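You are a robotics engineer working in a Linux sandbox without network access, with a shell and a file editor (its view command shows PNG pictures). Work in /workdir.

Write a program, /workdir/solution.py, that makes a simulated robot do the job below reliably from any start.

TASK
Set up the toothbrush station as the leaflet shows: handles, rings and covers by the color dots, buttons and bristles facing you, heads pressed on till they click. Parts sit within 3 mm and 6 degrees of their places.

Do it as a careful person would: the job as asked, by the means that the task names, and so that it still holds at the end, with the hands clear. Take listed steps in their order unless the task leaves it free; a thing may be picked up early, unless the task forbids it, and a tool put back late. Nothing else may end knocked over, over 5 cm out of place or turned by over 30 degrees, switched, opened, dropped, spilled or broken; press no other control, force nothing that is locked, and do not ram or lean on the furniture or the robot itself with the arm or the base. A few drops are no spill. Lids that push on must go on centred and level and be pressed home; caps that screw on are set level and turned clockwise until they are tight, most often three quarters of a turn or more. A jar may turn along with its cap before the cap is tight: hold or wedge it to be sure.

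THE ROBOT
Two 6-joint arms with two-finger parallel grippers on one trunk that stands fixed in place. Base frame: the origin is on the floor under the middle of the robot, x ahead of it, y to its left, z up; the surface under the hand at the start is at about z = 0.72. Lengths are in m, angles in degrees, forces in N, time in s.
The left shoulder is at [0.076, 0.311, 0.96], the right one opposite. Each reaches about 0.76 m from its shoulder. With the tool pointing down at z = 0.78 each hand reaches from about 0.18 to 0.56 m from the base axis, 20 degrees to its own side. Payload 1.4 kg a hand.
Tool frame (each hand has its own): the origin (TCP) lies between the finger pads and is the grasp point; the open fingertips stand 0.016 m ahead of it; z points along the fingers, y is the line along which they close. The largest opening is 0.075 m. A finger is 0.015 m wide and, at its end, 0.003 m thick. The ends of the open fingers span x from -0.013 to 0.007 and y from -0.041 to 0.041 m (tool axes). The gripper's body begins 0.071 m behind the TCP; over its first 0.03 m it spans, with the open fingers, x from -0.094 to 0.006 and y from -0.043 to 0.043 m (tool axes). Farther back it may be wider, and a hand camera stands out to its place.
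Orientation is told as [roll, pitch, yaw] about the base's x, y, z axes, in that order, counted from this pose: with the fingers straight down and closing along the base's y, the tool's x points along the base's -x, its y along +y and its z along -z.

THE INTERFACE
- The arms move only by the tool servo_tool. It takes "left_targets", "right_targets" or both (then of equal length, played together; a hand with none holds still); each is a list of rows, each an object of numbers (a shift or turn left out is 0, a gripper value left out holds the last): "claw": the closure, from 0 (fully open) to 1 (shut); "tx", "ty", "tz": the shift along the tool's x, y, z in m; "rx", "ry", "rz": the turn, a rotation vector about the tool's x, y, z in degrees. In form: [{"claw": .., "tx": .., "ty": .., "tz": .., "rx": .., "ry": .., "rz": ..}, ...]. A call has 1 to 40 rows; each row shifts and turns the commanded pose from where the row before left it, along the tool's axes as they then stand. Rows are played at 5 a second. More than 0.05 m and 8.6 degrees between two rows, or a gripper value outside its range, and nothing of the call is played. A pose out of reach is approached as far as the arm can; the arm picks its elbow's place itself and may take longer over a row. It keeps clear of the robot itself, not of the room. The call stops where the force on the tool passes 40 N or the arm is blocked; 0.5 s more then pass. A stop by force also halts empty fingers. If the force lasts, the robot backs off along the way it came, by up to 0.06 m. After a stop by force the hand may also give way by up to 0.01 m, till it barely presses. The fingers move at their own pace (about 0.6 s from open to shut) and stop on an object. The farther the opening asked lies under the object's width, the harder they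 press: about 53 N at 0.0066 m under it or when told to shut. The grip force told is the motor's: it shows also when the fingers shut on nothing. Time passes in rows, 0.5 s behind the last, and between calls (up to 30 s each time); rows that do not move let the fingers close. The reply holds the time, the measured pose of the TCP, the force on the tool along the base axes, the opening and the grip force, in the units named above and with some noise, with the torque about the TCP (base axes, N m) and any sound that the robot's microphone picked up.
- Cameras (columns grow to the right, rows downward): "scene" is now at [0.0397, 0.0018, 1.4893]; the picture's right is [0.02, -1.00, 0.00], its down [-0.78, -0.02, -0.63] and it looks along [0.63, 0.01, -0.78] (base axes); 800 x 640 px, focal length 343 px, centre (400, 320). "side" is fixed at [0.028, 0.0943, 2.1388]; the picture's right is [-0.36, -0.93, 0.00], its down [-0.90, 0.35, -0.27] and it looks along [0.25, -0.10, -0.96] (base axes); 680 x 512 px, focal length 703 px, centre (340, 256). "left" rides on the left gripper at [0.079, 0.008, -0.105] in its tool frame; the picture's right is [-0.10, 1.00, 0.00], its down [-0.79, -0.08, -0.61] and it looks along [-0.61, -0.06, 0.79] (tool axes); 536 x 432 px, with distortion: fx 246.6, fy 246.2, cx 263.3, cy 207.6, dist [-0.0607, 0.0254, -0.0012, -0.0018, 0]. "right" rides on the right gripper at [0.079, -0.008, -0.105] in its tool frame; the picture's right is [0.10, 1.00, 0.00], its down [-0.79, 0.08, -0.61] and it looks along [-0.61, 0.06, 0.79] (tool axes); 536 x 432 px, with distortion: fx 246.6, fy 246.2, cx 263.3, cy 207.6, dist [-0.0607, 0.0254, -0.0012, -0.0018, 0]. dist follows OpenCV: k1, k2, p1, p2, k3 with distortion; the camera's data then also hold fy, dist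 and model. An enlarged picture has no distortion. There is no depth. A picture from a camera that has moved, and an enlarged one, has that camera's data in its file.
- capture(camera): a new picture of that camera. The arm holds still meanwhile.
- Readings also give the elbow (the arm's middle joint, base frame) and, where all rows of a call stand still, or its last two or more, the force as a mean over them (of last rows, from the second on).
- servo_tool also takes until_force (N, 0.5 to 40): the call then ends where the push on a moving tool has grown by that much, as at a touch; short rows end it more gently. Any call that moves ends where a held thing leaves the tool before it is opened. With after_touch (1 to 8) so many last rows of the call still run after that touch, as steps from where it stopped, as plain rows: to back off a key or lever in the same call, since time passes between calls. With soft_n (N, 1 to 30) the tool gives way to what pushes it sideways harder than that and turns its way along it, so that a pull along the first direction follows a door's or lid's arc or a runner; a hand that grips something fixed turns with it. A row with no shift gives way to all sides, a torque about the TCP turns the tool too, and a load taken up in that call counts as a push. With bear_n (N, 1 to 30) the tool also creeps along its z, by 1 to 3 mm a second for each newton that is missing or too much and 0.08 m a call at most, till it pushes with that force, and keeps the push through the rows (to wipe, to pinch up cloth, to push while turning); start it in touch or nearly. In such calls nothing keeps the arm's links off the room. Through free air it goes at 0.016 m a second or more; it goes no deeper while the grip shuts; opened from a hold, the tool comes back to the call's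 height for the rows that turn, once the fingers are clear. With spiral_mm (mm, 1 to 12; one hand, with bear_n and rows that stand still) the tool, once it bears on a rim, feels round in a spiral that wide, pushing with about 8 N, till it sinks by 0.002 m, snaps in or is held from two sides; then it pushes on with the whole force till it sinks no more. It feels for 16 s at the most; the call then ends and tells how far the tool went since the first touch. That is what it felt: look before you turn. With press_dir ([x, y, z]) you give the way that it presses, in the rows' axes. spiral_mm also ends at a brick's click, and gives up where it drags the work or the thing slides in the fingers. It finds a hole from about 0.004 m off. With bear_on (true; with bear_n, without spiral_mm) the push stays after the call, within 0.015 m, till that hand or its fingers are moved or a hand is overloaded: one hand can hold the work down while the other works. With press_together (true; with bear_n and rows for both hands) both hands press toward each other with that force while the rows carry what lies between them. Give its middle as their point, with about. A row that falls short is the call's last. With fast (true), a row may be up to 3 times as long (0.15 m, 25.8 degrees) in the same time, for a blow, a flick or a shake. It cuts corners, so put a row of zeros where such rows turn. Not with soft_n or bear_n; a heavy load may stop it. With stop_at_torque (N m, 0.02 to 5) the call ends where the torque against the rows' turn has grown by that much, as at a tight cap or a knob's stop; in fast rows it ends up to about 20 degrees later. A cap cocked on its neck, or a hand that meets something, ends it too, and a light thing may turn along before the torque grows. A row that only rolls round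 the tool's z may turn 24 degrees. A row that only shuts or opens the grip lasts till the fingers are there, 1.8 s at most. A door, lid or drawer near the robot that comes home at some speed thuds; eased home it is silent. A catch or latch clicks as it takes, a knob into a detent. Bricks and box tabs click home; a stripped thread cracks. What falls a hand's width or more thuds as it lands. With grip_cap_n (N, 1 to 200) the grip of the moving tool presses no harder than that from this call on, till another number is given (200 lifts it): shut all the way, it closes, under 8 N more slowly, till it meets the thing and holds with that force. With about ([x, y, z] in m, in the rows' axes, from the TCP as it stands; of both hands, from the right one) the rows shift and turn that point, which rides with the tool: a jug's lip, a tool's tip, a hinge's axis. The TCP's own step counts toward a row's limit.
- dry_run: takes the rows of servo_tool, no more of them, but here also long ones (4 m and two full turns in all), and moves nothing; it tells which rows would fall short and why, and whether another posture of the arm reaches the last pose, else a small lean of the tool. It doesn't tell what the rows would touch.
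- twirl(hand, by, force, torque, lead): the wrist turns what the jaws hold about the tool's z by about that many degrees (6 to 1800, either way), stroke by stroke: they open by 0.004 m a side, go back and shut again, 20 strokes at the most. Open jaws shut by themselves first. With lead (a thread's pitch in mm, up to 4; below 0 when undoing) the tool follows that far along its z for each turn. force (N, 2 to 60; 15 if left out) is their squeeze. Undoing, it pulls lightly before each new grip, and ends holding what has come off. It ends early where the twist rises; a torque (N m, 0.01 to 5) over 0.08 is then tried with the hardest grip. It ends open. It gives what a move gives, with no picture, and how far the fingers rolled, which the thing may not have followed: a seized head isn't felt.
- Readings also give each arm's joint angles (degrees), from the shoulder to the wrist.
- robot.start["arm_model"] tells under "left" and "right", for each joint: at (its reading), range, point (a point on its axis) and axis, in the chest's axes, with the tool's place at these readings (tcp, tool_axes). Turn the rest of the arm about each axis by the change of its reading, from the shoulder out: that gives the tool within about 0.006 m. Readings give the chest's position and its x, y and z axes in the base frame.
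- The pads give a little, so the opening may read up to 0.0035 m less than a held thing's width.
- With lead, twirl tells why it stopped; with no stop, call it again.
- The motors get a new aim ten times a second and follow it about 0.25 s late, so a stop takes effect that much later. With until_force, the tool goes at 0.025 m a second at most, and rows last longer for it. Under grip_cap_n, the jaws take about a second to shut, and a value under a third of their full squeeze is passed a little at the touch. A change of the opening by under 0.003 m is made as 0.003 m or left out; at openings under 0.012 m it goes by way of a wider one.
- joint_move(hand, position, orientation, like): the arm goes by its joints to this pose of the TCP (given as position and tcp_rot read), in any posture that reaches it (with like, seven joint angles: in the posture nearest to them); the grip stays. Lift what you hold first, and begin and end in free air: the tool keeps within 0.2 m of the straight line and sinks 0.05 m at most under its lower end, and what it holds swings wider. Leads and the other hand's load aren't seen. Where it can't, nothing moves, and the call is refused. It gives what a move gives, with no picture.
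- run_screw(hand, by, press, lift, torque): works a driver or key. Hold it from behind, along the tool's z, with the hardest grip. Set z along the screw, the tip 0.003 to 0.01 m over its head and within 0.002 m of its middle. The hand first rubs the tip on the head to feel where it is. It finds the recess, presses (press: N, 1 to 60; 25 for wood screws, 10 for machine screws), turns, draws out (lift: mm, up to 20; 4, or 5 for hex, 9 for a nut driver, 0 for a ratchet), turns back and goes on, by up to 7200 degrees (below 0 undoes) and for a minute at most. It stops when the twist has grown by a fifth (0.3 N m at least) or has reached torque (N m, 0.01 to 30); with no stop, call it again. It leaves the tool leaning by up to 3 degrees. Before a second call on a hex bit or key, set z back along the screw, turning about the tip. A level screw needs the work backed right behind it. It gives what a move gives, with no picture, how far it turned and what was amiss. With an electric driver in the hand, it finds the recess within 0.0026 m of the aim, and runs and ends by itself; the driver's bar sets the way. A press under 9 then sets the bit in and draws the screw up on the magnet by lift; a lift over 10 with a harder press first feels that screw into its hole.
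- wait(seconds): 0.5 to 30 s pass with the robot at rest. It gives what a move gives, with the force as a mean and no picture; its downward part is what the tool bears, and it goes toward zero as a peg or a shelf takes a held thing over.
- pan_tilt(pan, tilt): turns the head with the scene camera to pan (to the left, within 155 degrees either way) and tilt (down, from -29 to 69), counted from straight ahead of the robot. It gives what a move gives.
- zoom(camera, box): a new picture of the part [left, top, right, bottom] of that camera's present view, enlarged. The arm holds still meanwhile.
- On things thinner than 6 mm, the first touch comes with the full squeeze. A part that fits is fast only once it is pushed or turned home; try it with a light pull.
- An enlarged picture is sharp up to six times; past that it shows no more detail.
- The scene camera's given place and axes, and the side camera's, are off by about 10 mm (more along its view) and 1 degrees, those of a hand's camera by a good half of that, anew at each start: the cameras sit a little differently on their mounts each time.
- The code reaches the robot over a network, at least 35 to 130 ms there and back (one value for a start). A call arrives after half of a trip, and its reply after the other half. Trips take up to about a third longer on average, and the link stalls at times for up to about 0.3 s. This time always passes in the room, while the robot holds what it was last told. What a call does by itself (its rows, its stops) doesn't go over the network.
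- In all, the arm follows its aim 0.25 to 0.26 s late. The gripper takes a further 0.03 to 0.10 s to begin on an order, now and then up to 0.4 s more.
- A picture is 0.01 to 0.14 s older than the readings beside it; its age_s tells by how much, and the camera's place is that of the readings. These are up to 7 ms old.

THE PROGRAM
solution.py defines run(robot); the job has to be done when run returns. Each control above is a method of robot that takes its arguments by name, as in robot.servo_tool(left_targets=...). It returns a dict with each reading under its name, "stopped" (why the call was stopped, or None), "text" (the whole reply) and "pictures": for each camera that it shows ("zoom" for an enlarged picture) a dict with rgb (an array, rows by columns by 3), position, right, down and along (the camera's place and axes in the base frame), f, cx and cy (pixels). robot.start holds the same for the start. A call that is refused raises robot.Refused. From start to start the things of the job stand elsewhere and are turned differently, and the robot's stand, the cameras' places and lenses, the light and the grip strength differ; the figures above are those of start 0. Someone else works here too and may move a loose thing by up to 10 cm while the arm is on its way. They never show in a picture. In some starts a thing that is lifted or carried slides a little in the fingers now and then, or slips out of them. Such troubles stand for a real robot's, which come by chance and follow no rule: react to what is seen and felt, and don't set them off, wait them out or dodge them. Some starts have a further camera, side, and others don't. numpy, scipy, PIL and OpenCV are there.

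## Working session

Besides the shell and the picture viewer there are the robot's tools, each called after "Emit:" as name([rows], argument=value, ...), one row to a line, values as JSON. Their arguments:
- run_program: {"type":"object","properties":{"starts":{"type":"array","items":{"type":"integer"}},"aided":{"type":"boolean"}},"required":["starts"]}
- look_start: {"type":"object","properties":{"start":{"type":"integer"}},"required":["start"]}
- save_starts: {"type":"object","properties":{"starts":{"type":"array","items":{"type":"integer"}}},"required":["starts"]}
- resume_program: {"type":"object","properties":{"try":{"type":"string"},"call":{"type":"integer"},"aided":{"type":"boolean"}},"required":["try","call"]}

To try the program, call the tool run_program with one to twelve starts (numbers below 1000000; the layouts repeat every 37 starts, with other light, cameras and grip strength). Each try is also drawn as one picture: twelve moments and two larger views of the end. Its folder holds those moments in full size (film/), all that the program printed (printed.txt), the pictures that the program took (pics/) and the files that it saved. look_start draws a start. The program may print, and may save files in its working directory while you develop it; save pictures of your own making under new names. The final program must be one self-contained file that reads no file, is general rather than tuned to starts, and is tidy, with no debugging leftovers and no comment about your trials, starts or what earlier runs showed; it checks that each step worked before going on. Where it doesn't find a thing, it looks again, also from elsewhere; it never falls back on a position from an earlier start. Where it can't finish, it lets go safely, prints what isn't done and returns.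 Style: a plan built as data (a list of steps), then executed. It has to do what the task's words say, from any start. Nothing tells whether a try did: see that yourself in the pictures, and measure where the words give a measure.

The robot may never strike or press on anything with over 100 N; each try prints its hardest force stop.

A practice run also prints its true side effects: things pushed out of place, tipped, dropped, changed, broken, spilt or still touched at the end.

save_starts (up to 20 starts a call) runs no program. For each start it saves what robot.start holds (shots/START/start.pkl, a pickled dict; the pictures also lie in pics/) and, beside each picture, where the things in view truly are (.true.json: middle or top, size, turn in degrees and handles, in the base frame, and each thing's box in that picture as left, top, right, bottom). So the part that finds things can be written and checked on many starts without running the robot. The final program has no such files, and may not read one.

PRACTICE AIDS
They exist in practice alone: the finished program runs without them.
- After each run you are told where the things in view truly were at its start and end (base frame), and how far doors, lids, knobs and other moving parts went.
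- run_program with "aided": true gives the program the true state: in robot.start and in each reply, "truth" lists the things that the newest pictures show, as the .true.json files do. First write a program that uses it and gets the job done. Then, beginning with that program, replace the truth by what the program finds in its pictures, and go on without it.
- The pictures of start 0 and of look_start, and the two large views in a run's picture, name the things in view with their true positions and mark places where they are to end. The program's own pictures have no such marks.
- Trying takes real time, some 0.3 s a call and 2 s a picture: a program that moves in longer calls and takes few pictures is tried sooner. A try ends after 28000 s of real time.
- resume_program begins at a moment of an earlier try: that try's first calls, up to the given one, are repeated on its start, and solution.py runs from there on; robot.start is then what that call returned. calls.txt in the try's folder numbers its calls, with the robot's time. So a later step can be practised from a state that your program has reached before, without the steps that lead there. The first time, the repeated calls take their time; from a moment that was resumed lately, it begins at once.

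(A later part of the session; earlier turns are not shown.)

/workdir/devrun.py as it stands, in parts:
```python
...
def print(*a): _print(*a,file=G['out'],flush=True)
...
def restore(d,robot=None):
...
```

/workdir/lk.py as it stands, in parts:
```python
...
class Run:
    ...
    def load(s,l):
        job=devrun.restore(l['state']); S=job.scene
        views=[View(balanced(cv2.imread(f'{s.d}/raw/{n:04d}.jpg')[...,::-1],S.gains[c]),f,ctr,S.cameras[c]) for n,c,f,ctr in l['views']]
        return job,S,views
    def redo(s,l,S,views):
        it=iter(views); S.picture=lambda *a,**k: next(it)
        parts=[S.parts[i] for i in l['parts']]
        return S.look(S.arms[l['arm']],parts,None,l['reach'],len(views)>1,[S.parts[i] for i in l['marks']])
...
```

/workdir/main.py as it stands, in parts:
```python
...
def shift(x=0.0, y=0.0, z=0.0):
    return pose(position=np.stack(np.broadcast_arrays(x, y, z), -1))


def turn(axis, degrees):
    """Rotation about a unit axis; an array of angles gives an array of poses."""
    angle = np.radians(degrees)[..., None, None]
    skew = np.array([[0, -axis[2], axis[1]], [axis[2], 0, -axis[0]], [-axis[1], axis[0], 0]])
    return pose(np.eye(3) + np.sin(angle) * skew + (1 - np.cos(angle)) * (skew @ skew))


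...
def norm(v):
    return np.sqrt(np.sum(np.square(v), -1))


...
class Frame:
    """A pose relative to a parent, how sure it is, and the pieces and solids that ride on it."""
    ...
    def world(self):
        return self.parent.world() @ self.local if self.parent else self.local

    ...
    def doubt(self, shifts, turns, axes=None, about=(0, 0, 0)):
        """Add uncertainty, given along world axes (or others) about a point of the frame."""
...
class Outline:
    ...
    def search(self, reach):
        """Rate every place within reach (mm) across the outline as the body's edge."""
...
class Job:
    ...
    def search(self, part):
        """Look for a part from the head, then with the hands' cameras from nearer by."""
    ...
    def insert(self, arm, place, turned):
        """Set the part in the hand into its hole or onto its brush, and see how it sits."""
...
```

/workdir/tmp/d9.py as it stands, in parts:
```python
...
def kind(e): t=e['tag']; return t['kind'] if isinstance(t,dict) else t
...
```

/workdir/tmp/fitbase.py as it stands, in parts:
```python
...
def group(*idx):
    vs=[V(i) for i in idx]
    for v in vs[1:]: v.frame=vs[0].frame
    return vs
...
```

View /workdir/tmp/c83.png

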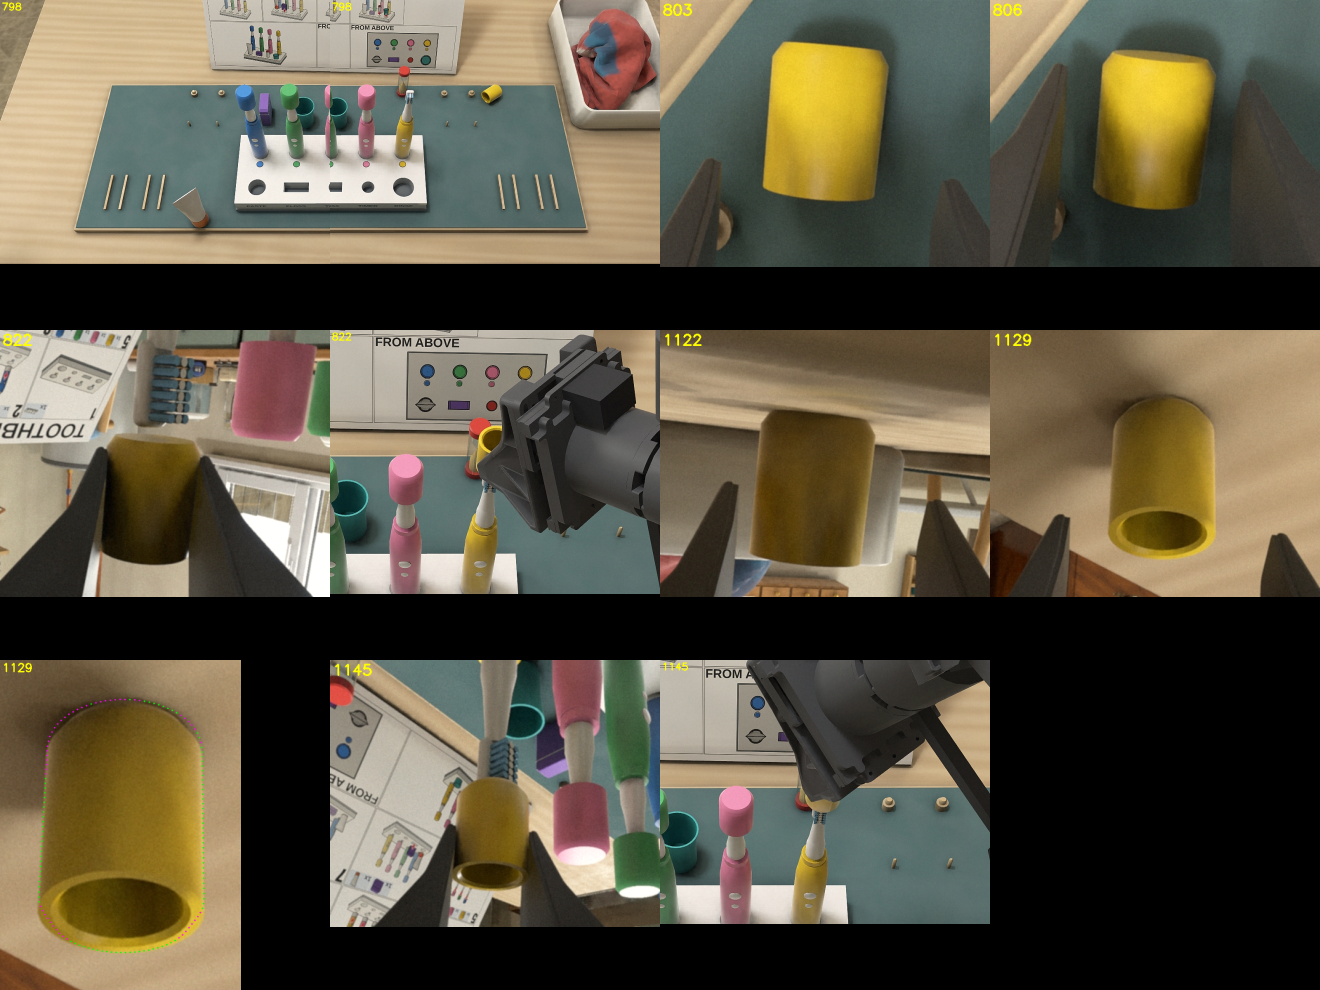

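View /workdir/tmp/c76.png

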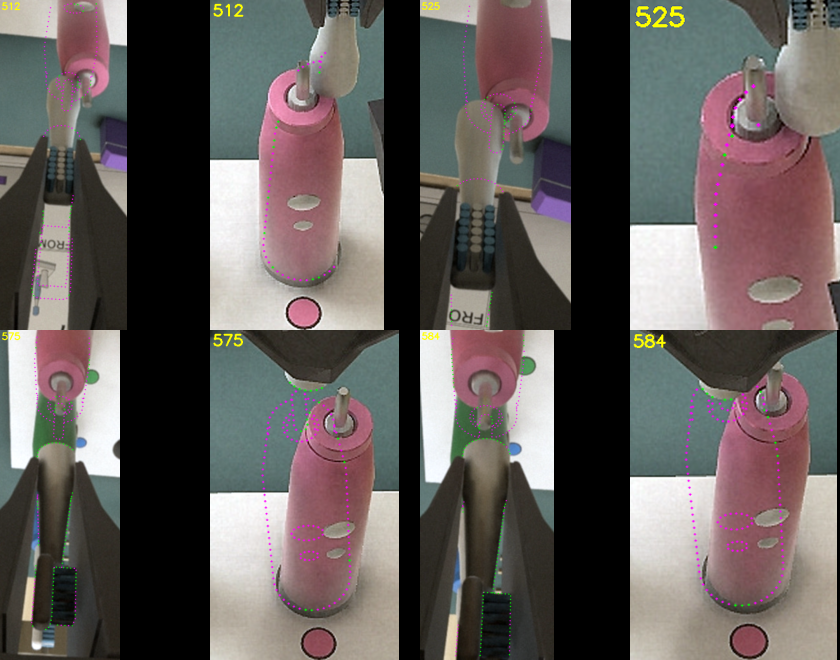

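View /workdir/runs/033_start83/film.png

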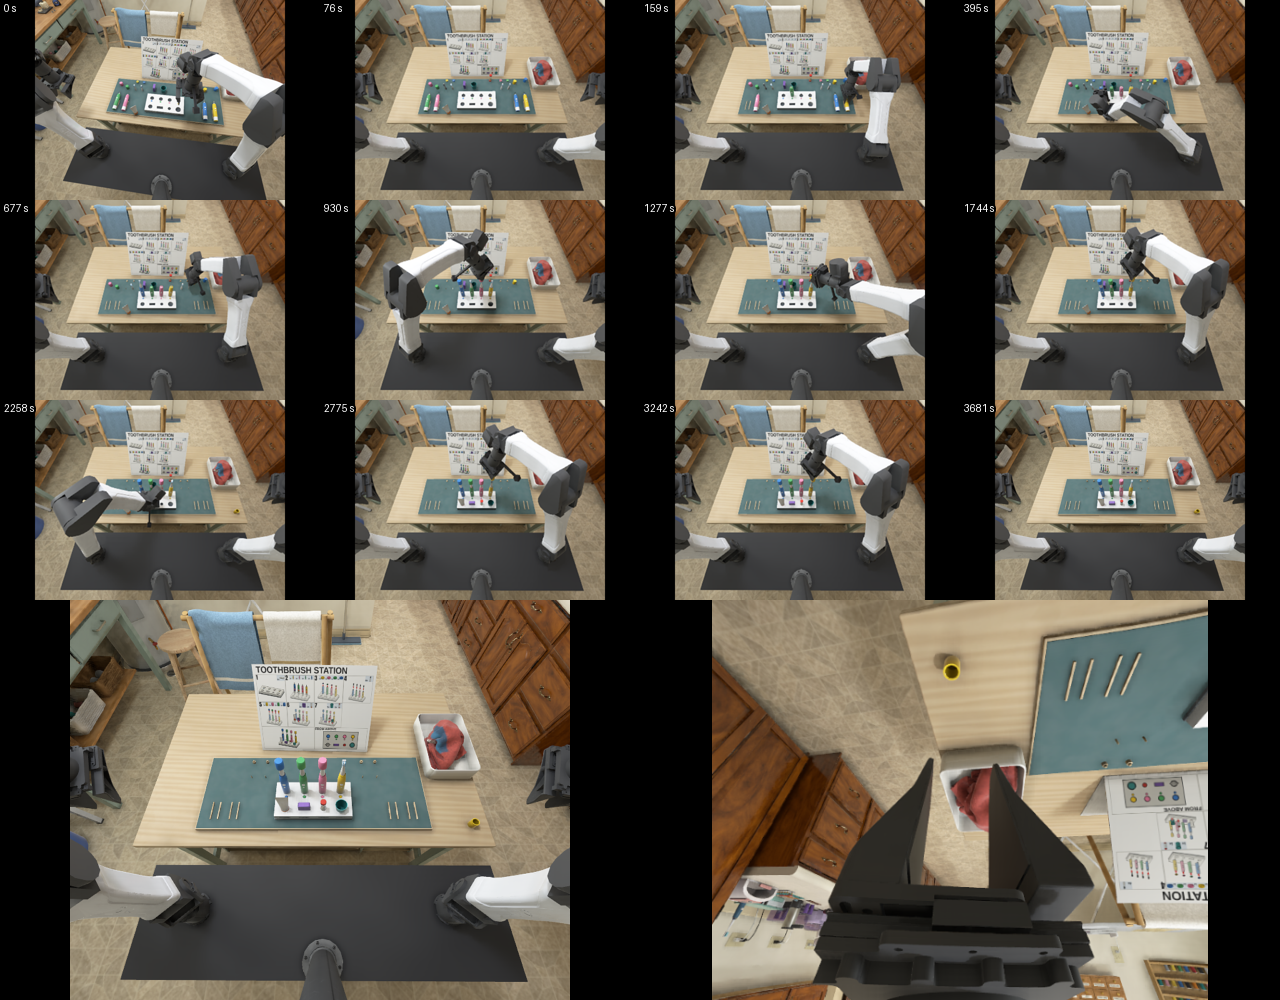

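```bash
cd /workdir && cat src/40_fitting.py src/45_seeking.py; python -W ignore lk.py 033_start76 2 640 607r
```

```text
# ---------------------------------------------------------------- fitting outlines

class View:
    """An undistorted picture and the frame of the camera that took it."""

    def __init__(self, image, focal, centre, frame):
        self.image, self.focal, self.centre, self.frame = image, focal, np.asarray(centre), frame
        self.size = np.array(image.shape[1::-1])

    def local(self, points):
        return apply(inverse(self.frame.world()), points)

    def pixels(self, local):
        return self.focal * local[..., :2] / np.maximum(local[..., 2:], 1e-3) + self.centre

    def project(self, points):
        return self.pixels(self.local(points))

    def rays(self, pixels):
        flat = (np.asarray(pixels, float) - self.centre) / self.focal
        return unit(np.concatenate([flat, np.ones_like(flat[..., :1])], -1)) @ self.frame.world()[:3, :3].T

    def on_level(self, pixels, z):
        eye, rays = self.frame.world()[:3, 3], self.rays(pixels)
        return eye + rays * (z - eye[2]) / rays[..., 2:]

    def contains(self, pixels, border=0):
        return ((pixels >= border) & (pixels <= self.size - 1 - border)).all(-1)

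    def sample(self, pixels):
        return cv2.remap(self.image, pixels.astype(np.float32), None, cv2.INTER_CUBIC,
                         borderMode=cv2.BORDER_REPLICATE)

    def shade(self, local):
        """How deep points lie in the shadow between the fingers, if this is a hand's view."""
        away = norm(apply(self.frame.local, local) - (-15, 0, -40))
        return np.clip((70 - away) / 35, 0, 1) * (self.frame.parent is not None)


def first_hits(view, pixels, bodies):
    """Distance to, and colour of, the nearest modelled surface behind each pixel."""
    depth, colour = np.full(len(pixels), np.inf), np.full(len(pixels), -1)
    eye, rays = view.frame.world()[:3, 3], view.rays(pixels)
    for body in bodies:
        world = body.world()
        own_eye, own_rays = apply(inverse(world), eye), rays @ world[:3, :3]
        for piece in body.pieces:
            if piece.shows(own_eye):
                entry = piece.entry(own_eye, own_rays)
                colour[entry < depth] = COLOURS.index(piece.colour)
                depth = np.minimum(depth, entry)
    return depth, colour


class Outline:
    """Points on the visible outline of a body in a view, and the edges found near them."""

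    SPACING = 5.0
    STEP_ASIDE = 0.7
    SHEEN_DEPTH = 1.8

    def __init__(self, view, body, bodies):
        self.view, self.body = view, body
        to_view = inverse(view.frame.world()) @ body.world()
        eye = inverse(to_view)[:3, 3]
        found = [self.along(piece, eye) for piece in body.pieces if piece.edges and piece.shows(eye)]
        points, outward, inside, spacing = (np.concatenate(column) for column in zip(*found))
        local = apply(to_view, points)
        pixels = view.pixels(local)
        keep = np.flatnonzero((local[:, 2] > 15) & view.contains(pixels, 4))
        normals = unit((outward[keep] @ to_view[:3, :3].T)[:, :2])
        aside = normals * np.maximum(self.STEP_ASIDE * view.focal / local[keep, 2:], 1.7)
        depth, colour = first_hits(view, np.vstack([pixels[keep] - aside, pixels[keep] + aside]), bodies)
        depth, colour, distance = depth.reshape(2, -1), colour.reshape(2, -1), norm(local[keep])
        seen = (colour[0] == inside[keep]) & (colour[1] != inside[keep])
        seen &= (depth[0] > distance - 14) & (depth[1] > distance - 4)
        keep = keep[seen]
        self.points, self.pixels, self.normals = points[keep], pixels[keep], normals[seen]
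        self.inside, self.spacing = inside[keep], spacing[keep]
        self.scale, self.shade = view.focal / local[keep, 2], view.shade(local[keep])

    def along(self, piece, eye):
        start = piece.points[piece.rim(eye)]
        end = np.roll(start, -1, 0)
        a, b = unit(start - eye), unit(end - eye)
        arc = np.r_[0, np.cumsum(norm(b - a))]
        distance = norm(piece.centre - eye)
        step = max(self.SPACING / self.view.focal, 0.6 / distance, arc[-1] / 160)
        count = int(arc[-1] / step) + 4
        at = np.interp((np.arange(count) + 0.5) * arc[-1] / count, arc, np.arange(len(arc)))
        side, share = at.astype(int), (at % 1)[:, None]
        outward = unit(np.cross(a, b))[side]
        outward *= -np.sign(outward @ (piece.points.mean(0) - eye))[:, None]
        return (start[side] + share * (end - start)[side], outward,
                np.full(count, COLOURS.index(piece.colour)), np.full(count, arc[-1] / count * distance))

    def search(self, reach):
        """Rate every place within reach (mm) across the outline as the body's edge."""
        self.reach = max(2.5, reach * np.median(self.scale))
        step = max(0.5, self.reach / 14)
        lag = max(1, round(0.9 / step))
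        gap = max(lag, round(2.0 / step))
        depth = max(gap, round(self.SHEEN_DEPTH * np.median(self.scale) / step))
        count = int(self.reach / step) + 1
        across = np.arange(-count - depth, count + gap + 1) * step
        line = self.pixels[:, None] + across[:, None] * self.normals[:, None]
        tangent = (self.normals[:, ::-1] * (0.8, -0.8))[:, None]
        profile = (self.view.sample(line + tangent) + self.view.sample(line - tangent)) / 2
        middle = np.arange(depth, len(across) - gap)
        change = profile[:, middle + lag] - profile[:, middle - lag]
        contrast = norm(change)
        fitting = self.colour_fit(profile, middle - depth, middle - gap, middle + gap)
        before, peak, after = contrast[:, :-2], contrast[:, 1:-1], contrast[:, 2:]
        is_peak = (peak >= before) & (peak > after) & self.view.contains(line[:, middle[1:-1]], 2)
        nudge = 0.5 * (before - after) / np.minimum(before - 2 * peak + after, -1e-6)
        self.offsets = across[middle[1:-1]] + step * nudge * is_peak
        self.rating = is_peak * fitting[:, 1:-1] * peak ** 2 / (peak ** 2 + 18.0 ** 2) * (peak / 60) ** 0.2
        self.polarity = np.tanh(change[:, 1:-1].sum(-1) / (peak + 1))

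    def colour_fit(self, profile, deep, inner, outer):
        """How well the colours on both sides speak for an edge of the body.

        Glossy sides fade to grey at the outline; there it is enough that the colour changes the right way.
        """
        kinds, shade = self.inside[:, None], self.shade[:, None]
        member, unlike = membership(profile, kinds, shade), unlikeness(profile, kinds)
        plain = (0.1 + member[:, inner]) * (1.1 - 0.7 * member[:, outer]) / 1.21
        trend = np.clip((unlike[:, outer] - unlike[:, inner]) / 0.08, 0, 1)
        return np.maximum(plain, trend * (0.15 + 0.55 * membership(profile[:, deep], kinds, shade, 1.0)))

    def best_shift(self):
        """How far across itself the outline moves under the best shift in the picture."""
        steps = np.linspace(-self.reach, self.reach, 29)
        near = np.exp(-0.5 * ((self.offsets[:, None] - steps[:, None]) / (self.reach / 12)) ** 2)
        rated = (near * self.rating[:, None]).max(-1)
        shifts = np.stack(np.meshgrid(steps, steps), -1).reshape(-1, 2)
        shifts = shifts[norm(shifts) <= self.reach]
        moved = shifts @ self.normals.T
        index = np.rint((moved + self.reach) / (steps[1] - steps[0])).astype(int)
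        total = rated[np.arange(len(rated)), index].sum(1) * (1 - 0.15 * norm(shifts) / self.reach)
        return moved[np.argmax(total)]

    def linearise(self, free):
        """How far the outline has moved across itself, and its derivatives by the frames."""
        world = apply(self.body.world(), self.points)
        local = self.view.local(world)
        moved = np.sum((self.view.pixels(local) - self.pixels) * self.normals, 1)
        slope = np.c_[self.normals, -np.sum(self.normals * local[:, :2], 1) / local[:, 2]]
        slope = (slope * self.view.focal / local[:, 2:]) @ self.view.frame.world()[:3, :3].T
        jacobian = np.zeros((len(world), 6 * len(free) + 1))
        for index, frame in enumerate(free):
            sign = (frame in self.body.chain()) - (frame in self.view.frame.chain())
            if sign:
                at = frame.world()
                own = sign * slope @ at[:3, :3]
                lever = np.radians(np.cross(apply(inverse(at), world), own))
                jacobian[:, 6 * index:6 * index + 6] = np.c_[own, lever]
        return moved, jacobian

    def choose(self, expected, width):
        """The likeliest edge near the expected offsets: its offset, rating and polarity."""
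        score = self.rating * np.exp(-0.5 * ((self.offsets - expected[:, None]) / width) ** 2)
        pick = np.arange(len(score)), score.argmax(1)
        return self.offsets[pick], self.rating[pick], self.polarity[pick]

    def noise(self):
        return np.hypot(0.3, 0.1 * self.scale)


def fit(views, targets, free, bodies, reach=4.0):
    """Move the free frames, as far as their doubt allows, till the targets' outlines lie on edges.

    Returns for each target the share of its visible outline that does, and that outline's length.
    """
    start = [frame.local.copy() for frame in free]
    prior = np.zeros((6 * len(free) + 1,) * 2)
    prior[-1, -1] = 1 / 0.3 ** 2
    for index, frame in enumerate(free):
        part = slice(6 * index, 6 * index + 6)
        prior[part, part] = np.linalg.inv(frame.covariance + 1e-6 * np.eye(6))
    state, information, first = np.zeros(len(prior)), prior, True
    while True:
        outlines = [Outline(view, body, bodies) for view in views for body in targets]
        outlines = [outline for outline in outlines if len(outline.points) >= 4]
        for outline in outlines:
            outline.search(reach)
        for narrowing in (0.35, 0.25, 0.18, 0.14):
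            information, pull = prior.copy(), -prior @ state
            for outline in outlines:
                moved, jacobian = outline.linearise(free)
                expected = outline.best_shift() if first and reach > 2 else moved
                width = np.maximum(outline.reach * narrowing, 2 * outline.noise())
                offset, rating, polarity = outline.choose(expected, width[:, None])
                jacobian[:, -1] = polarity
                weight = rating / (1 + (2 * (offset - expected) / width) ** 2) ** 2
                weight *= np.minimum(1, outline.spacing / 4) / outline.noise() ** 2
                information += jacobian.T @ (jacobian * weight[:, None])
                pull += jacobian.T @ (weight * (offset - moved - polarity * state[-1]))
            state += np.linalg.solve(information, pull)
            for index, frame in enumerate(free):
                frame.local = start[index] @ from_twist(state[6 * index:6 * index + 6])
            first = False
        if reach <= 1.0:
            break
        reach = max(1.0, reach / 2.5)
    covariance = np.linalg.inv(information)
    for index, frame in enumerate(free):
        frame.covariance = covariance[6 * index:6 * index + 6, 6 * index:6 * index + 6]
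    return {body: support([outline for outline in outlines if outline.body is body]) for body in targets}


def support(outlines, tolerance=0.35):
    """The share of the outlines that lies within the tolerance (mm) of an edge, and their length."""
    good, length = 0.0, 1e-6
    for outline in outlines:
        moved, _ = outline.linearise([])
        slack = np.maximum(1.0, tolerance * outline.scale)
        offset, rating, _ = outline.choose(moved, slack[:, None])
        good += outline.spacing @ ((abs(offset - moved) < slack) * np.minimum(1, rating / 0.3))
        length += outline.spacing.sum()
    return good / length, length


# ---------------------------------------------------------------- seeking by colour

class Evidence:
    """A coarse copy of a view; it tells where a colour shows that the known bodies don't explain."""

    def __init__(self, view, bodies):
        image = cv2.resize(view.image, None, fx=0.5, fy=0.5, interpolation=cv2.INTER_AREA)
        self.view = View(image, view.focal / 2, (view.centre - 0.5) / 2, view.frame)
        self.depth, self.known = np.full(image.shape[:2], np.inf), np.full(image.shape[:2], -1)
        self.fits, self.explained = {}, np.zeros(image.shape[:2], np.float32)
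        for body in bodies:
            self.include(body)

    def render(self, body):
        """The window of the picture around a body, and the body's depth and colour in it."""
        pixels = self.view.project(body.points())
        left, top = np.clip(pixels.min(0), 0, self.view.size - 1).astype(int)
        right, bottom = np.clip(pixels.max(0) + 2, 1, self.view.size).astype(int)
        grid = np.stack(np.meshgrid(np.arange(left, right), np.arange(top, bottom)), -1)
        depth, colour = first_hits(self.view, grid.reshape(-1, 2), [body])
        return np.s_[top:bottom, left:right], depth.reshape(grid.shape[:2]), colour.reshape(grid.shape[:2])

    def include(self, body):
        window, depth, colour = self.render(body)
        nearer = depth < self.depth[window]
        self.depth[window][nearer], self.known[window][nearer] = depth[nearer], colour[nearer]
        self.explained[window][nearer] = membership(self.view.image[window], colour)[nearer]

    def surplus(self, colour):
        """From 1 where the colour shows unexplained to -1 where what is known shows instead."""
        if colour not in self.fits:
            self.fits[colour] = membership(self.view.image, colour)
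        fits = self.fits[colour]
        return fits - np.maximum(self.explained, 0.3 * (1 - fits))

    def match(self, body, reach=0):
        """The body's best shift in the picture, within reach (mm).

        Returns that shift, the area that then speaks for the body, and the area of it in view.
        """
        (rows, columns), depth, colour = self.render(body)
        shown = depth < self.depth[rows, columns] + 10
        if not shown.any():
            return np.zeros(2), 0.0, 0.0
        cell = np.median(depth[shown]) / self.view.focal
        margin = int(reach / cell)
        region = np.s_[rows.start:rows.stop + 2 * margin, columns.start:columns.stop + 2 * margin]
        scores = sum(cv2.matchTemplate(np.pad(self.surplus(index), margin)[region],
                                       (shown & (colour == index)).astype(np.float32), cv2.TM_CCORR)
                     for index in np.unique(colour[shown]))
        _, score, _, best = cv2.minMaxLoc(scores)
        return np.subtract(best, margin), score * cell ** 2, shown.sum() * cell ** 2

    def align(self, frame, bodies):
        """Move a frame that carries the camera to where the colours of other bodies show best.

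        Poses are drawn from its doubt, then ever closer about the best of them.
        """
        view, start, random = self.view, frame.local, np.random.default_rng(0)
        grid = np.linspace(-0.25, 1.25, 70)
        pixels = corners(grid, grid, (0,))[:, :2] * view.size
        depth, colours = first_hits(view, pixels, bodies)
        points = view.frame.world()[:3, 3] + view.rays(pixels[colours >= 0]) * depth[colours >= 0, None]
        kinds, index, counts = np.unique(colours[colours >= 0], return_inverse=True, return_counts=True)
        maps = np.array([cv2.GaussianBlur(self.surplus(kind), (0, 0), 2) for kind in kinds])

        def score(twist):
            frame.local = start @ from_twist(twist)
            spots = view.project(points)
            column, row = np.clip(spots, 0, view.size - 1).astype(int).T
            weights = view.contains(spots) * (self.known[row, column] < 0) / np.sqrt(counts[index])
            return weights @ maps[index, row, column] / (weights.sum() + 10)

        mean, spread = np.zeros(6), 2 * frame.covariance
        for _ in range(12):
            best = np.array(sorted(random.multivariate_normal(mean, spread, 200), key=score)[-25:])
            mean, spread = best.mean(0), 0.3 * spread + np.cov(best.T)
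        frame.local = start @ from_twist(mean)

    def seeds(self, part, count):
        """Pixels around which the part's colours show on the mat, the table or the station, seen from above."""
        ground = np.isin(self.known, [COLOURS.index(name) for name in ("mat", "wood", "white", "dot")])
        ground &= self.view.frame.world()[2, 3] - TABLE_Z > 0.35 * self.depth
        own = {COLOURS.index(piece.colour) for piece in part.pieces if piece.colour not in ("hole", "steel")}
        faint = {COLOURS.index("white"), COLOURS.index("ivory")} - {min(own)}
        shows = ground * np.max([self.surplus(colour) * (0.1 if colour in faint else 1) for colour in own], 0).clip(0)
        if not ground.any():
            return []
        cell = np.median(self.depth[ground]) / self.view.focal
        size = max(part.kind.height, 20) / cell
        seeds = []
        while len(seeds) < count:
            _, peak, _, seed = cv2.minMaxLoc(cv2.GaussianBlur(shows, (0, 0), size / 5))
            if peak * 2 * np.pi * (size * cell / 5) ** 2 < 25:
                break
            seeds.append(seed)
            cv2.circle(shows, seed, int(0.75 * size), 0, -1)
        return np.array(seeds, float)
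```

View /workdir/tmp/a.png

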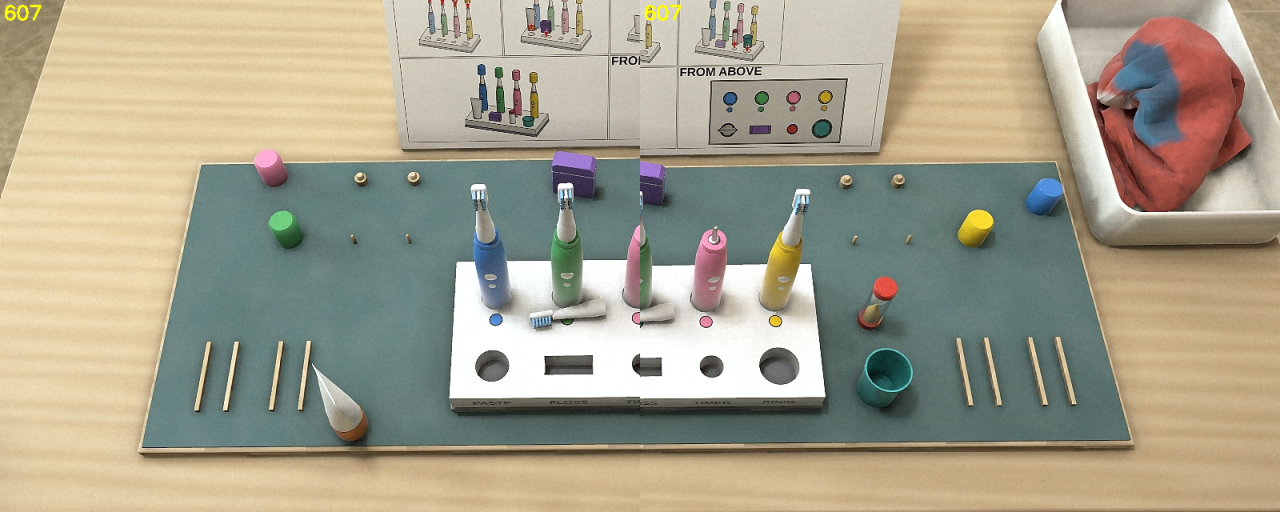

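```bash
cd /workdir && cat > tmp/flip.py <<'E'
import sys; sys.path.insert(0,'/workdir')
from lk import *
import glob,os
sorts=sys.argv[1].split(',')
for pre in sys.argv[2:]:
  for d in sorted(glob.glob(f'/workdir/runs/{pre}*/looks.pkl')):
    R=Run(d.split('/')[-2]+'/'); R.d=os.path.dirname(d); R.looks=pickle.load(open(d,'rb')); out=[]; prev=-9
    for l in R.looks:
        if l['kind']!='look' or l['reach']!=8: continue
        st=l['state']['parts'][l['parts'][0]]
        if st[1]!='loose': continue
        job=devrun.restore(l['state']); p=job.scene.parts[l['parts'][0]]
        if p.sort not in sorts or (p.world()[2,2]>0.9 and not p.touched and l['n']%5): continue
        job,S,views=R.load(l); p=S.parts[l['parts'][0]]
        s=R.redo(l,S,views)
        if not s: continue
        res=[]
        for fl in (np.eye(4),shift(z=p.kind.height)@turn(X,180)):
            q=Frame(p.world()@fl,pieces=p.pieces); q.doubt(1.5,2,about=Z*p.kind.height/2)
            bodies=[b for b in S.bodies() if b is not p]+[q]
            sh,ln=fit(views,[q],[q],bodies,3)[q]; res.append((sh,ln))
        out.append(f"{l['n']}{p.sort[0]}{'L' if abs(p.world()[2,2])<0.9 else ''} {res[0][0]:.2f}/{res[0][1]:.0f} {res[1][0]:.2f}/{res[1][1]:.0f}"+(' <<<' if res[1][0]>res[0][0] else ''))
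    if out: print(d.split('/')[-2],' | '.join(out),flush=True)
E
timeout 560 python -W ignore tmp/flip.py cover 033 032 028 027 026 2>&1 | cut -c1-600
```

```text
033_start74 956c 0.95/110 0.54/157
033_start76 825c 1.00/107 0.62/160
033_start78 658cL 0.97/137 0.84/111 | 775c 1.00/110 0.57/158
033_start80 900c 1.00/110 0.51/157
033_start83 803cL 0.88/109 1.00/110 <<< | 1122c 0.93/85 0.98/87 <<< | 1129c 0.67/110 0.76/158 <<< | 1418c 0.70/110 0.80/156 <<< | 1425c 0.68/107 0.77/160 <<< | 1698c 0.73/107 0.75/160 <<< | 1705c 0.69/108 0.76/160 <<< | 1957c 0.75/106 0.76/160 <<< | 2305c 0.72/108 0.77/160 <<< | 2565c 0.73/106 0.74/160 <<< | 2572c 0.69/107 0.76/160 <<< | 2574c 0.71/107 0.75/160 <<< | 2828c 0.73/106 0.73/160 | 2835c 0.72/107 0.77/160 <<< | 3085c 0.73/106 0.74/160 <<< | 3092c 0.70/107 0.76/160 <<< | 3341c 0.82/105 0.70/160
033_start86 675cL 0.52/159 0.61/100 <<< | 677cL 0.52/159 0.60/100 <<< | 705cL 0.71/160 0.82/103 <<< | 712cL 0.83/156 0.67/111 | 750c 0.95/110 0.60/126 | 781c 0.72/70 0.45/137
032_start102 898cL 0.99/110 0.90/109 | 1045c 1.00/110 0.54/158
032_start139 784cL 1.00/110 0.89/109
032_start14 600c 0.98/110 0.87/87
032_start28 674cL 0.76/110 0.67/110
032_start88 660c 0.97/109 0.53/158
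032_start92 590c 0.99/110 0.47/158 | 670c 0.97/110 0.54/157
028_start24 605cL 0.81/157 0.79/111
028_start41 569cL 0.96/136 0.64/111
028_start44 663c 0.97/108 0.57/159 | 698cL 0.73/132 0.79/86 <<< | 722cL 0.68/160 0.75/106 <<< | 729cL 0.99/110 0.88/110
028_start55 625c 0.99/110 0.50/158
028_start60 605c 0.99/91 0.54/136
027_start20 593cL 0.91/156 0.83/111 | 680c 1.00/110 0.56/158
027_start21 625c 0.96/111 0.55/150
027_start22 650c 0.99/111 0.57/155
027_start23 645c 1.00/110 0.56/158
026_start15 690cL 0.76/159 0.72/109 | 716cL 0.73/159 0.74/108 <<< | 723cL 1.00/110 0.89/109 | 765c 1.00/57 0.58/102 | 845c 1.00/110 0.56/158
026_start16 780c 0.98/110 0.46/158
026_start50 665cL 0.82/154 0.79/111 | 740c 0.98/111 0.50/156 | 780c 1.00/110 0.56/158 | 1309c 1.00/110 0.57/158
```

```bash
cd /workdir && sed -i 's/q=Frame(p.world()@fl,pieces=p.pieces)/q=Frame(p.world()@fl,pieces=[x for x in p.pieces if x.colour!="hole"])/; s#{res\[0\]\[0\]:.2f}/{res\[0\]\[1\]:.0f} {res\[1\]\[0\]:.2f}/{res\[1\]\[1\]:.0f}#{res[0][0]-res[1][0]:.2f}/{res[0][1]:.0f}#' tmp/flip.py && (timeout 560 python -W ignore tmp/flip.py cover 033 032 028 027 026 024 2>&1 | cut -c1-400 > tmp/f1.txt &  timeout 560 python -W ignore tmp/flip.py floss 033 032 028 027 026 024 2>&1 | cut -c1-400 > tmp/f2.txt; wait); cat tmp/f1.txt tmp/f2.txt
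```

```text
033_start74 956c 0.34/110
033_start76 825c 0.12/107
033_start78 658cL 0.12/110 | 775c 0.20/110
033_start80 900c 0.28/110
033_start83 803cL -0.12/109 <<< | 1122c -0.06/85 <<< | 1129c -0.19/110 <<< | 1418c -0.18/110 <<< | 1425c -0.25/107 <<< | 1698c -0.20/107 <<< | 1705c -0.21/108 <<< | 1957c -0.18/106 <<< | 2305c -0.20/108 <<< | 2565c -0.16/106 <<< | 2572c -0.21/107 <<< | 2574c -0.20/107 <<< | 2828c -0.16/106 <<< | 2835c -0.22/107 <<< | 3085c -0.16/106 <<< | 3092c -0.19/107 <<< | 3341c -0.04/105 <<<
033_start86 675cL -0.01/102 <<< | 677cL -0.01/102 <<< | 705cL 0.03/105 | 712cL 0.27/111 | 750c 0.27/110 | 781c 0.01/70
032_start102 898cL 0.09/110 | 1045c 0.22/110
032_start139 784cL 0.11/110
032_start14 600c 0.11/110
032_start28 674cL 0.09/110
032_start88 660c 0.22/109
032_start92 590c 0.34/110 | 670c 0.27/110
028_start24 605cL 0.09/111
028_start41 569cL 0.32/110
028_start44 663c 0.18/108 | 698cL -0.01/88 <<< | 722cL 0.06/107 | 729cL 0.11/110
028_start55 625c 0.31/110
028_start60 605c 0.30/91
027_start20 593cL 0.09/111 | 680c 0.24/110
027_start21 625c 0.33/111
027_start22 650c 0.20/111
027_start23 645c 0.22/110
026_start15 690cL 0.04/109 | 716cL 0.12/109 | 723cL 0.11/110 | 765c -0.00/57 <<< | 845c 0.21/110
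026_start16 780c 0.34/110
026_start50 665cL 0.16/111 | 740c 0.27/111 | 780c 0.21/110 | 1309c 0.19/110
024_start12 581cL 0.33/104 | 606cL 0.04/103 | 613cL 0.17/110 | 725c 0.22/110
024_start13 687cL 0.10/111
024_start14 830c 0.24/110
024_start5 645cL 0.17/110 | 685c 0.21/111 | 723cL 0.11/107 | 1159c 0.33/110 | 1194c 0.24/110
024_start8 710c 0.21/110 | 1171c 0.20/110 | 1212c 0.29/110
033_start76 933fL 0.30/262 | 959f 0.47/199 | 966f 0.23/154
033_start78 904fL 0.40/253 | 926fL 0.39/254 | 933fL 0.33/257 | 955fL 0.35/257 | 962fL 0.35/259 | 986fL 0.32/258 | 1180fL 0.34/259 | 1203fL 0.29/258 | 1210fL 0.39/263 | 1233f 0.42/196 | 1240f 0.32/188
033_start86 900f 0.24/193
032_start28 912f 0.39/259
028_start24 765f 0.38/259
028_start44 78f 0.23/153 | 845f 0.29/194
028_start62 764f 0.42/138 | 771f 0.36/255
027_start20 783f 0.13/147 | 790f 0.22/179
027_start21 766f 0.27/113 | 773f 0.37/253
027_start22 795f 0.16/166 | 820f 0.15/170 | 827f 0.39/261
027_start25 810f 0.33/146 | 817f 0.39/255
026_start17 802f 0.38/144 | 809f 0.32/145
026_start19 107f 0.38/137 | 838f 0.34/256
024_start10 877f 0.17/248 | 884f 0.22/159
024_start5 79f 0.15/160 | 811f 0.30/114
024_start8 794fL 0.07/108 | 804f -0.38/260 <<< | 812fL 0.05/262
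```

```bash
cd /workdir && cat > tmp/ws.py <<'E'
import glob,re,numpy as np,collections
np.set_printoptions(precision=2,suppress=True,linewidth=200)
H=collections.defaultdict(list); P=collections.defaultdict(list); S=collections.defaultdict(list)
for d in sorted(glob.glob('runs/02[6-8]*/log.txt')+glob.glob('runs/032*/log.txt')):
    held=None; last={}; order=[]
    for l in open(d):
        k=re.search(r' gripped (.*?) \d',l)
        if k: held=k.group(1)
        if ' seated ' in l or ' placed ' in l or 'GRASP' in l: held=None
        if held and '  look ' in l:
            n=int(l.split()[0]); a,b=l.split('|'); sh={m[0].strip():(float(m[1]),int(m[2])) for m in re.findall(r'([a-z ]+) (\d\.\d\d)/(\d+)',a.split('look')[1])}
            mv={m[0].strip():np.array(m[1].split(),float) for m in re.findall(r'([a-z ]+) \[(.*?)\]',b)}
            if held in sh and (n not in last or sh[held][0]>last[n][1][held][0]+0.1): last[n]=(held,sh,mv)
    for n,(held,sh,mv) in last.items():
        s=held.split()[-1]; P[s].append((sh[held][0],d[5:-8],n)); S[s].append((round(float(np.linalg.norm(mv[held][:3])),1),round(float(np.linalg.norm(mv[held][3:])),1),d[5:-8],n))
        for h in mv:
            if 'handle' in h and h!=held and sh[h][1]>30: H[s].append((sh[h][0],d[5:-8],n))
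for name,D in (('part',P),('host',H)):
    for s,v in D.items(): print(name,s,len(v),np.percentile([x[0] for x in v],[0,1,5,50]),sorted(v)[:4])
for s,v in S.items(): print('slide',s,sorted(v)[-3:],sorted(v,key=lambda x:x[1])[-2:])
E
python tmp/ws.py | cut -c1-260
```

```text
part handle 545 [0.69 0.77 0.82 0.94] [(0.69, '032_start102', 106), (0.7, '026_start16', 95), (0.75, '026_start15', 168), (0.75, '028_start55', 191)]
part ring 590 [0.34 0.65 0.73 0.89] [(0.34, '027_start23', 294), (0.42, '028_start41', 334), (0.5, '028_start55', 350), (0.57, '027_start22', 255)]
part head 484 [0.54 0.6  0.68 0.8 ] [(0.54, '032_start102', 803), (0.55, '032_start102', 686), (0.56, '032_start102', 683), (0.57, '032_start102', 765)]
part cover 442 [0.54 0.64 0.75 0.91] [(0.54, '026_start15', 703), (0.56, '026_start15', 700), (0.56, '028_start44', 707), (0.61, '028_start44', 710)]
part floss 238 [0.75 0.78 0.82 0.94] [(0.75, '027_start20', 771), (0.78, '026_start15', 915), (0.78, '027_start21', 798), (0.79, '026_start15', 920)]
part tube 218 [0.62 0.64 0.69 0.84] [(0.62, '026_start19', 891), (0.62, '026_start50', 1190), (0.64, '026_start18', 1139), (0.64, '032_start102', 1165)]
part cup 132 [0.67 0.69 0.73 0.86] [(0.67, '027_start21', 879), (0.69, '032_start102', 1208), (0.69, '032_start139', 1050), (0.71, '028_start41', 847)]
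part timer 119 [0.35 0.46 0.52 0.65] [(0.35, '026_start15', 1122), (0.46, '026_start15', 1119), (0.47, '026_start17', 957), (0.49, '026_start17', 67)]
host ring 498 [0.46 0.55 0.68 0.82] [(0.46, '027_start20', 324), (0.48, '028_start44', 304), (0.49, '028_start55', 272), (0.5, '026_start17', 337)]
host head 389 [0.62 0.68 0.72 0.81] [(0.62, '028_start60', 477), (0.66, '026_start18', 746), (0.67, '027_start22', 491), (0.67, '028_start41', 409)]
host cover 303 [0.29 0.42 0.51 0.73] [(0.29, '026_start16', 868), (0.35, '026_start16', 880), (0.37, '026_start16', 877), (0.42, '027_start22', 671)]
slide handle [(3.2, 6.6, '032_start92', 185), (3.4, 0.5, '032_start139', 213), (3.6, 0.8, '026_start15', 153)] [(0.5, 8.6, '032_start28', 189), (1.6, 9.2, '026_start17', 188)]
slide ring [(2.4, 2.2, '032_start92', 280), (2.5, 0.4, '026_start19', 383), (2.5, 1.7, '028_start41', 278)] [(0.2, 5.6, '032_start92', 376), (1.9, 7.5, '028_start24', 261)]
slide head [(2.3, 3.8, '027_start22', 501), (3.1, 2.0, '032_start102', 803), (3.5, 3.5, '027_start22', 491)] [(0.1, 5.3, '027_start25', 557), (0.9, 8.8, '032_start88', 573)]
slide cover [(2.8, 0.7, '026_start15', 716), (3.3, 1.7, '027_start22', 623), (3.6, 0.4, '027_start20', 601)] [(2.4, 3.5, '026_start15', 703), (1.7, 3.6, '028_start41', 580)]
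slide floss [(2.6, 0.3, '027_start25', 824), (4.2, 1.2, '027_start25', 798), (7.4, 1.9, '027_start21', 754)] [(1.5, 1.8, '032_start139', 970), (7.4, 1.9, '027_start21', 754)]
slide tube [(4.3, 0.3, '032_start92', 842), (4.3, 0.4, '028_start41', 823), (4.3, 0.8, '027_start22', 894)] [(1.6, 5.4, '026_start16', 1015), (0.1, 6.2, '026_start18', 169)]
slide cup [(3.4, 4.2, '027_start22', 932), (3.6, 4.7, '032_start88', 908), (3.7, 2.4, '028_start24', 869)] [(3.4, 4.2, '027_start22', 932), (3.6, 4.7, '032_start88', 908)]
slide timer [(1.8, 1.6, '026_start19', 61), (2.0, 1.8, '028_start24', 904), (3.2, 1.5, '028_start44', 1173)] [(1.8, 1.6, '026_start19', 61), (2.0, 1.8, '028_start24', 904)]
```

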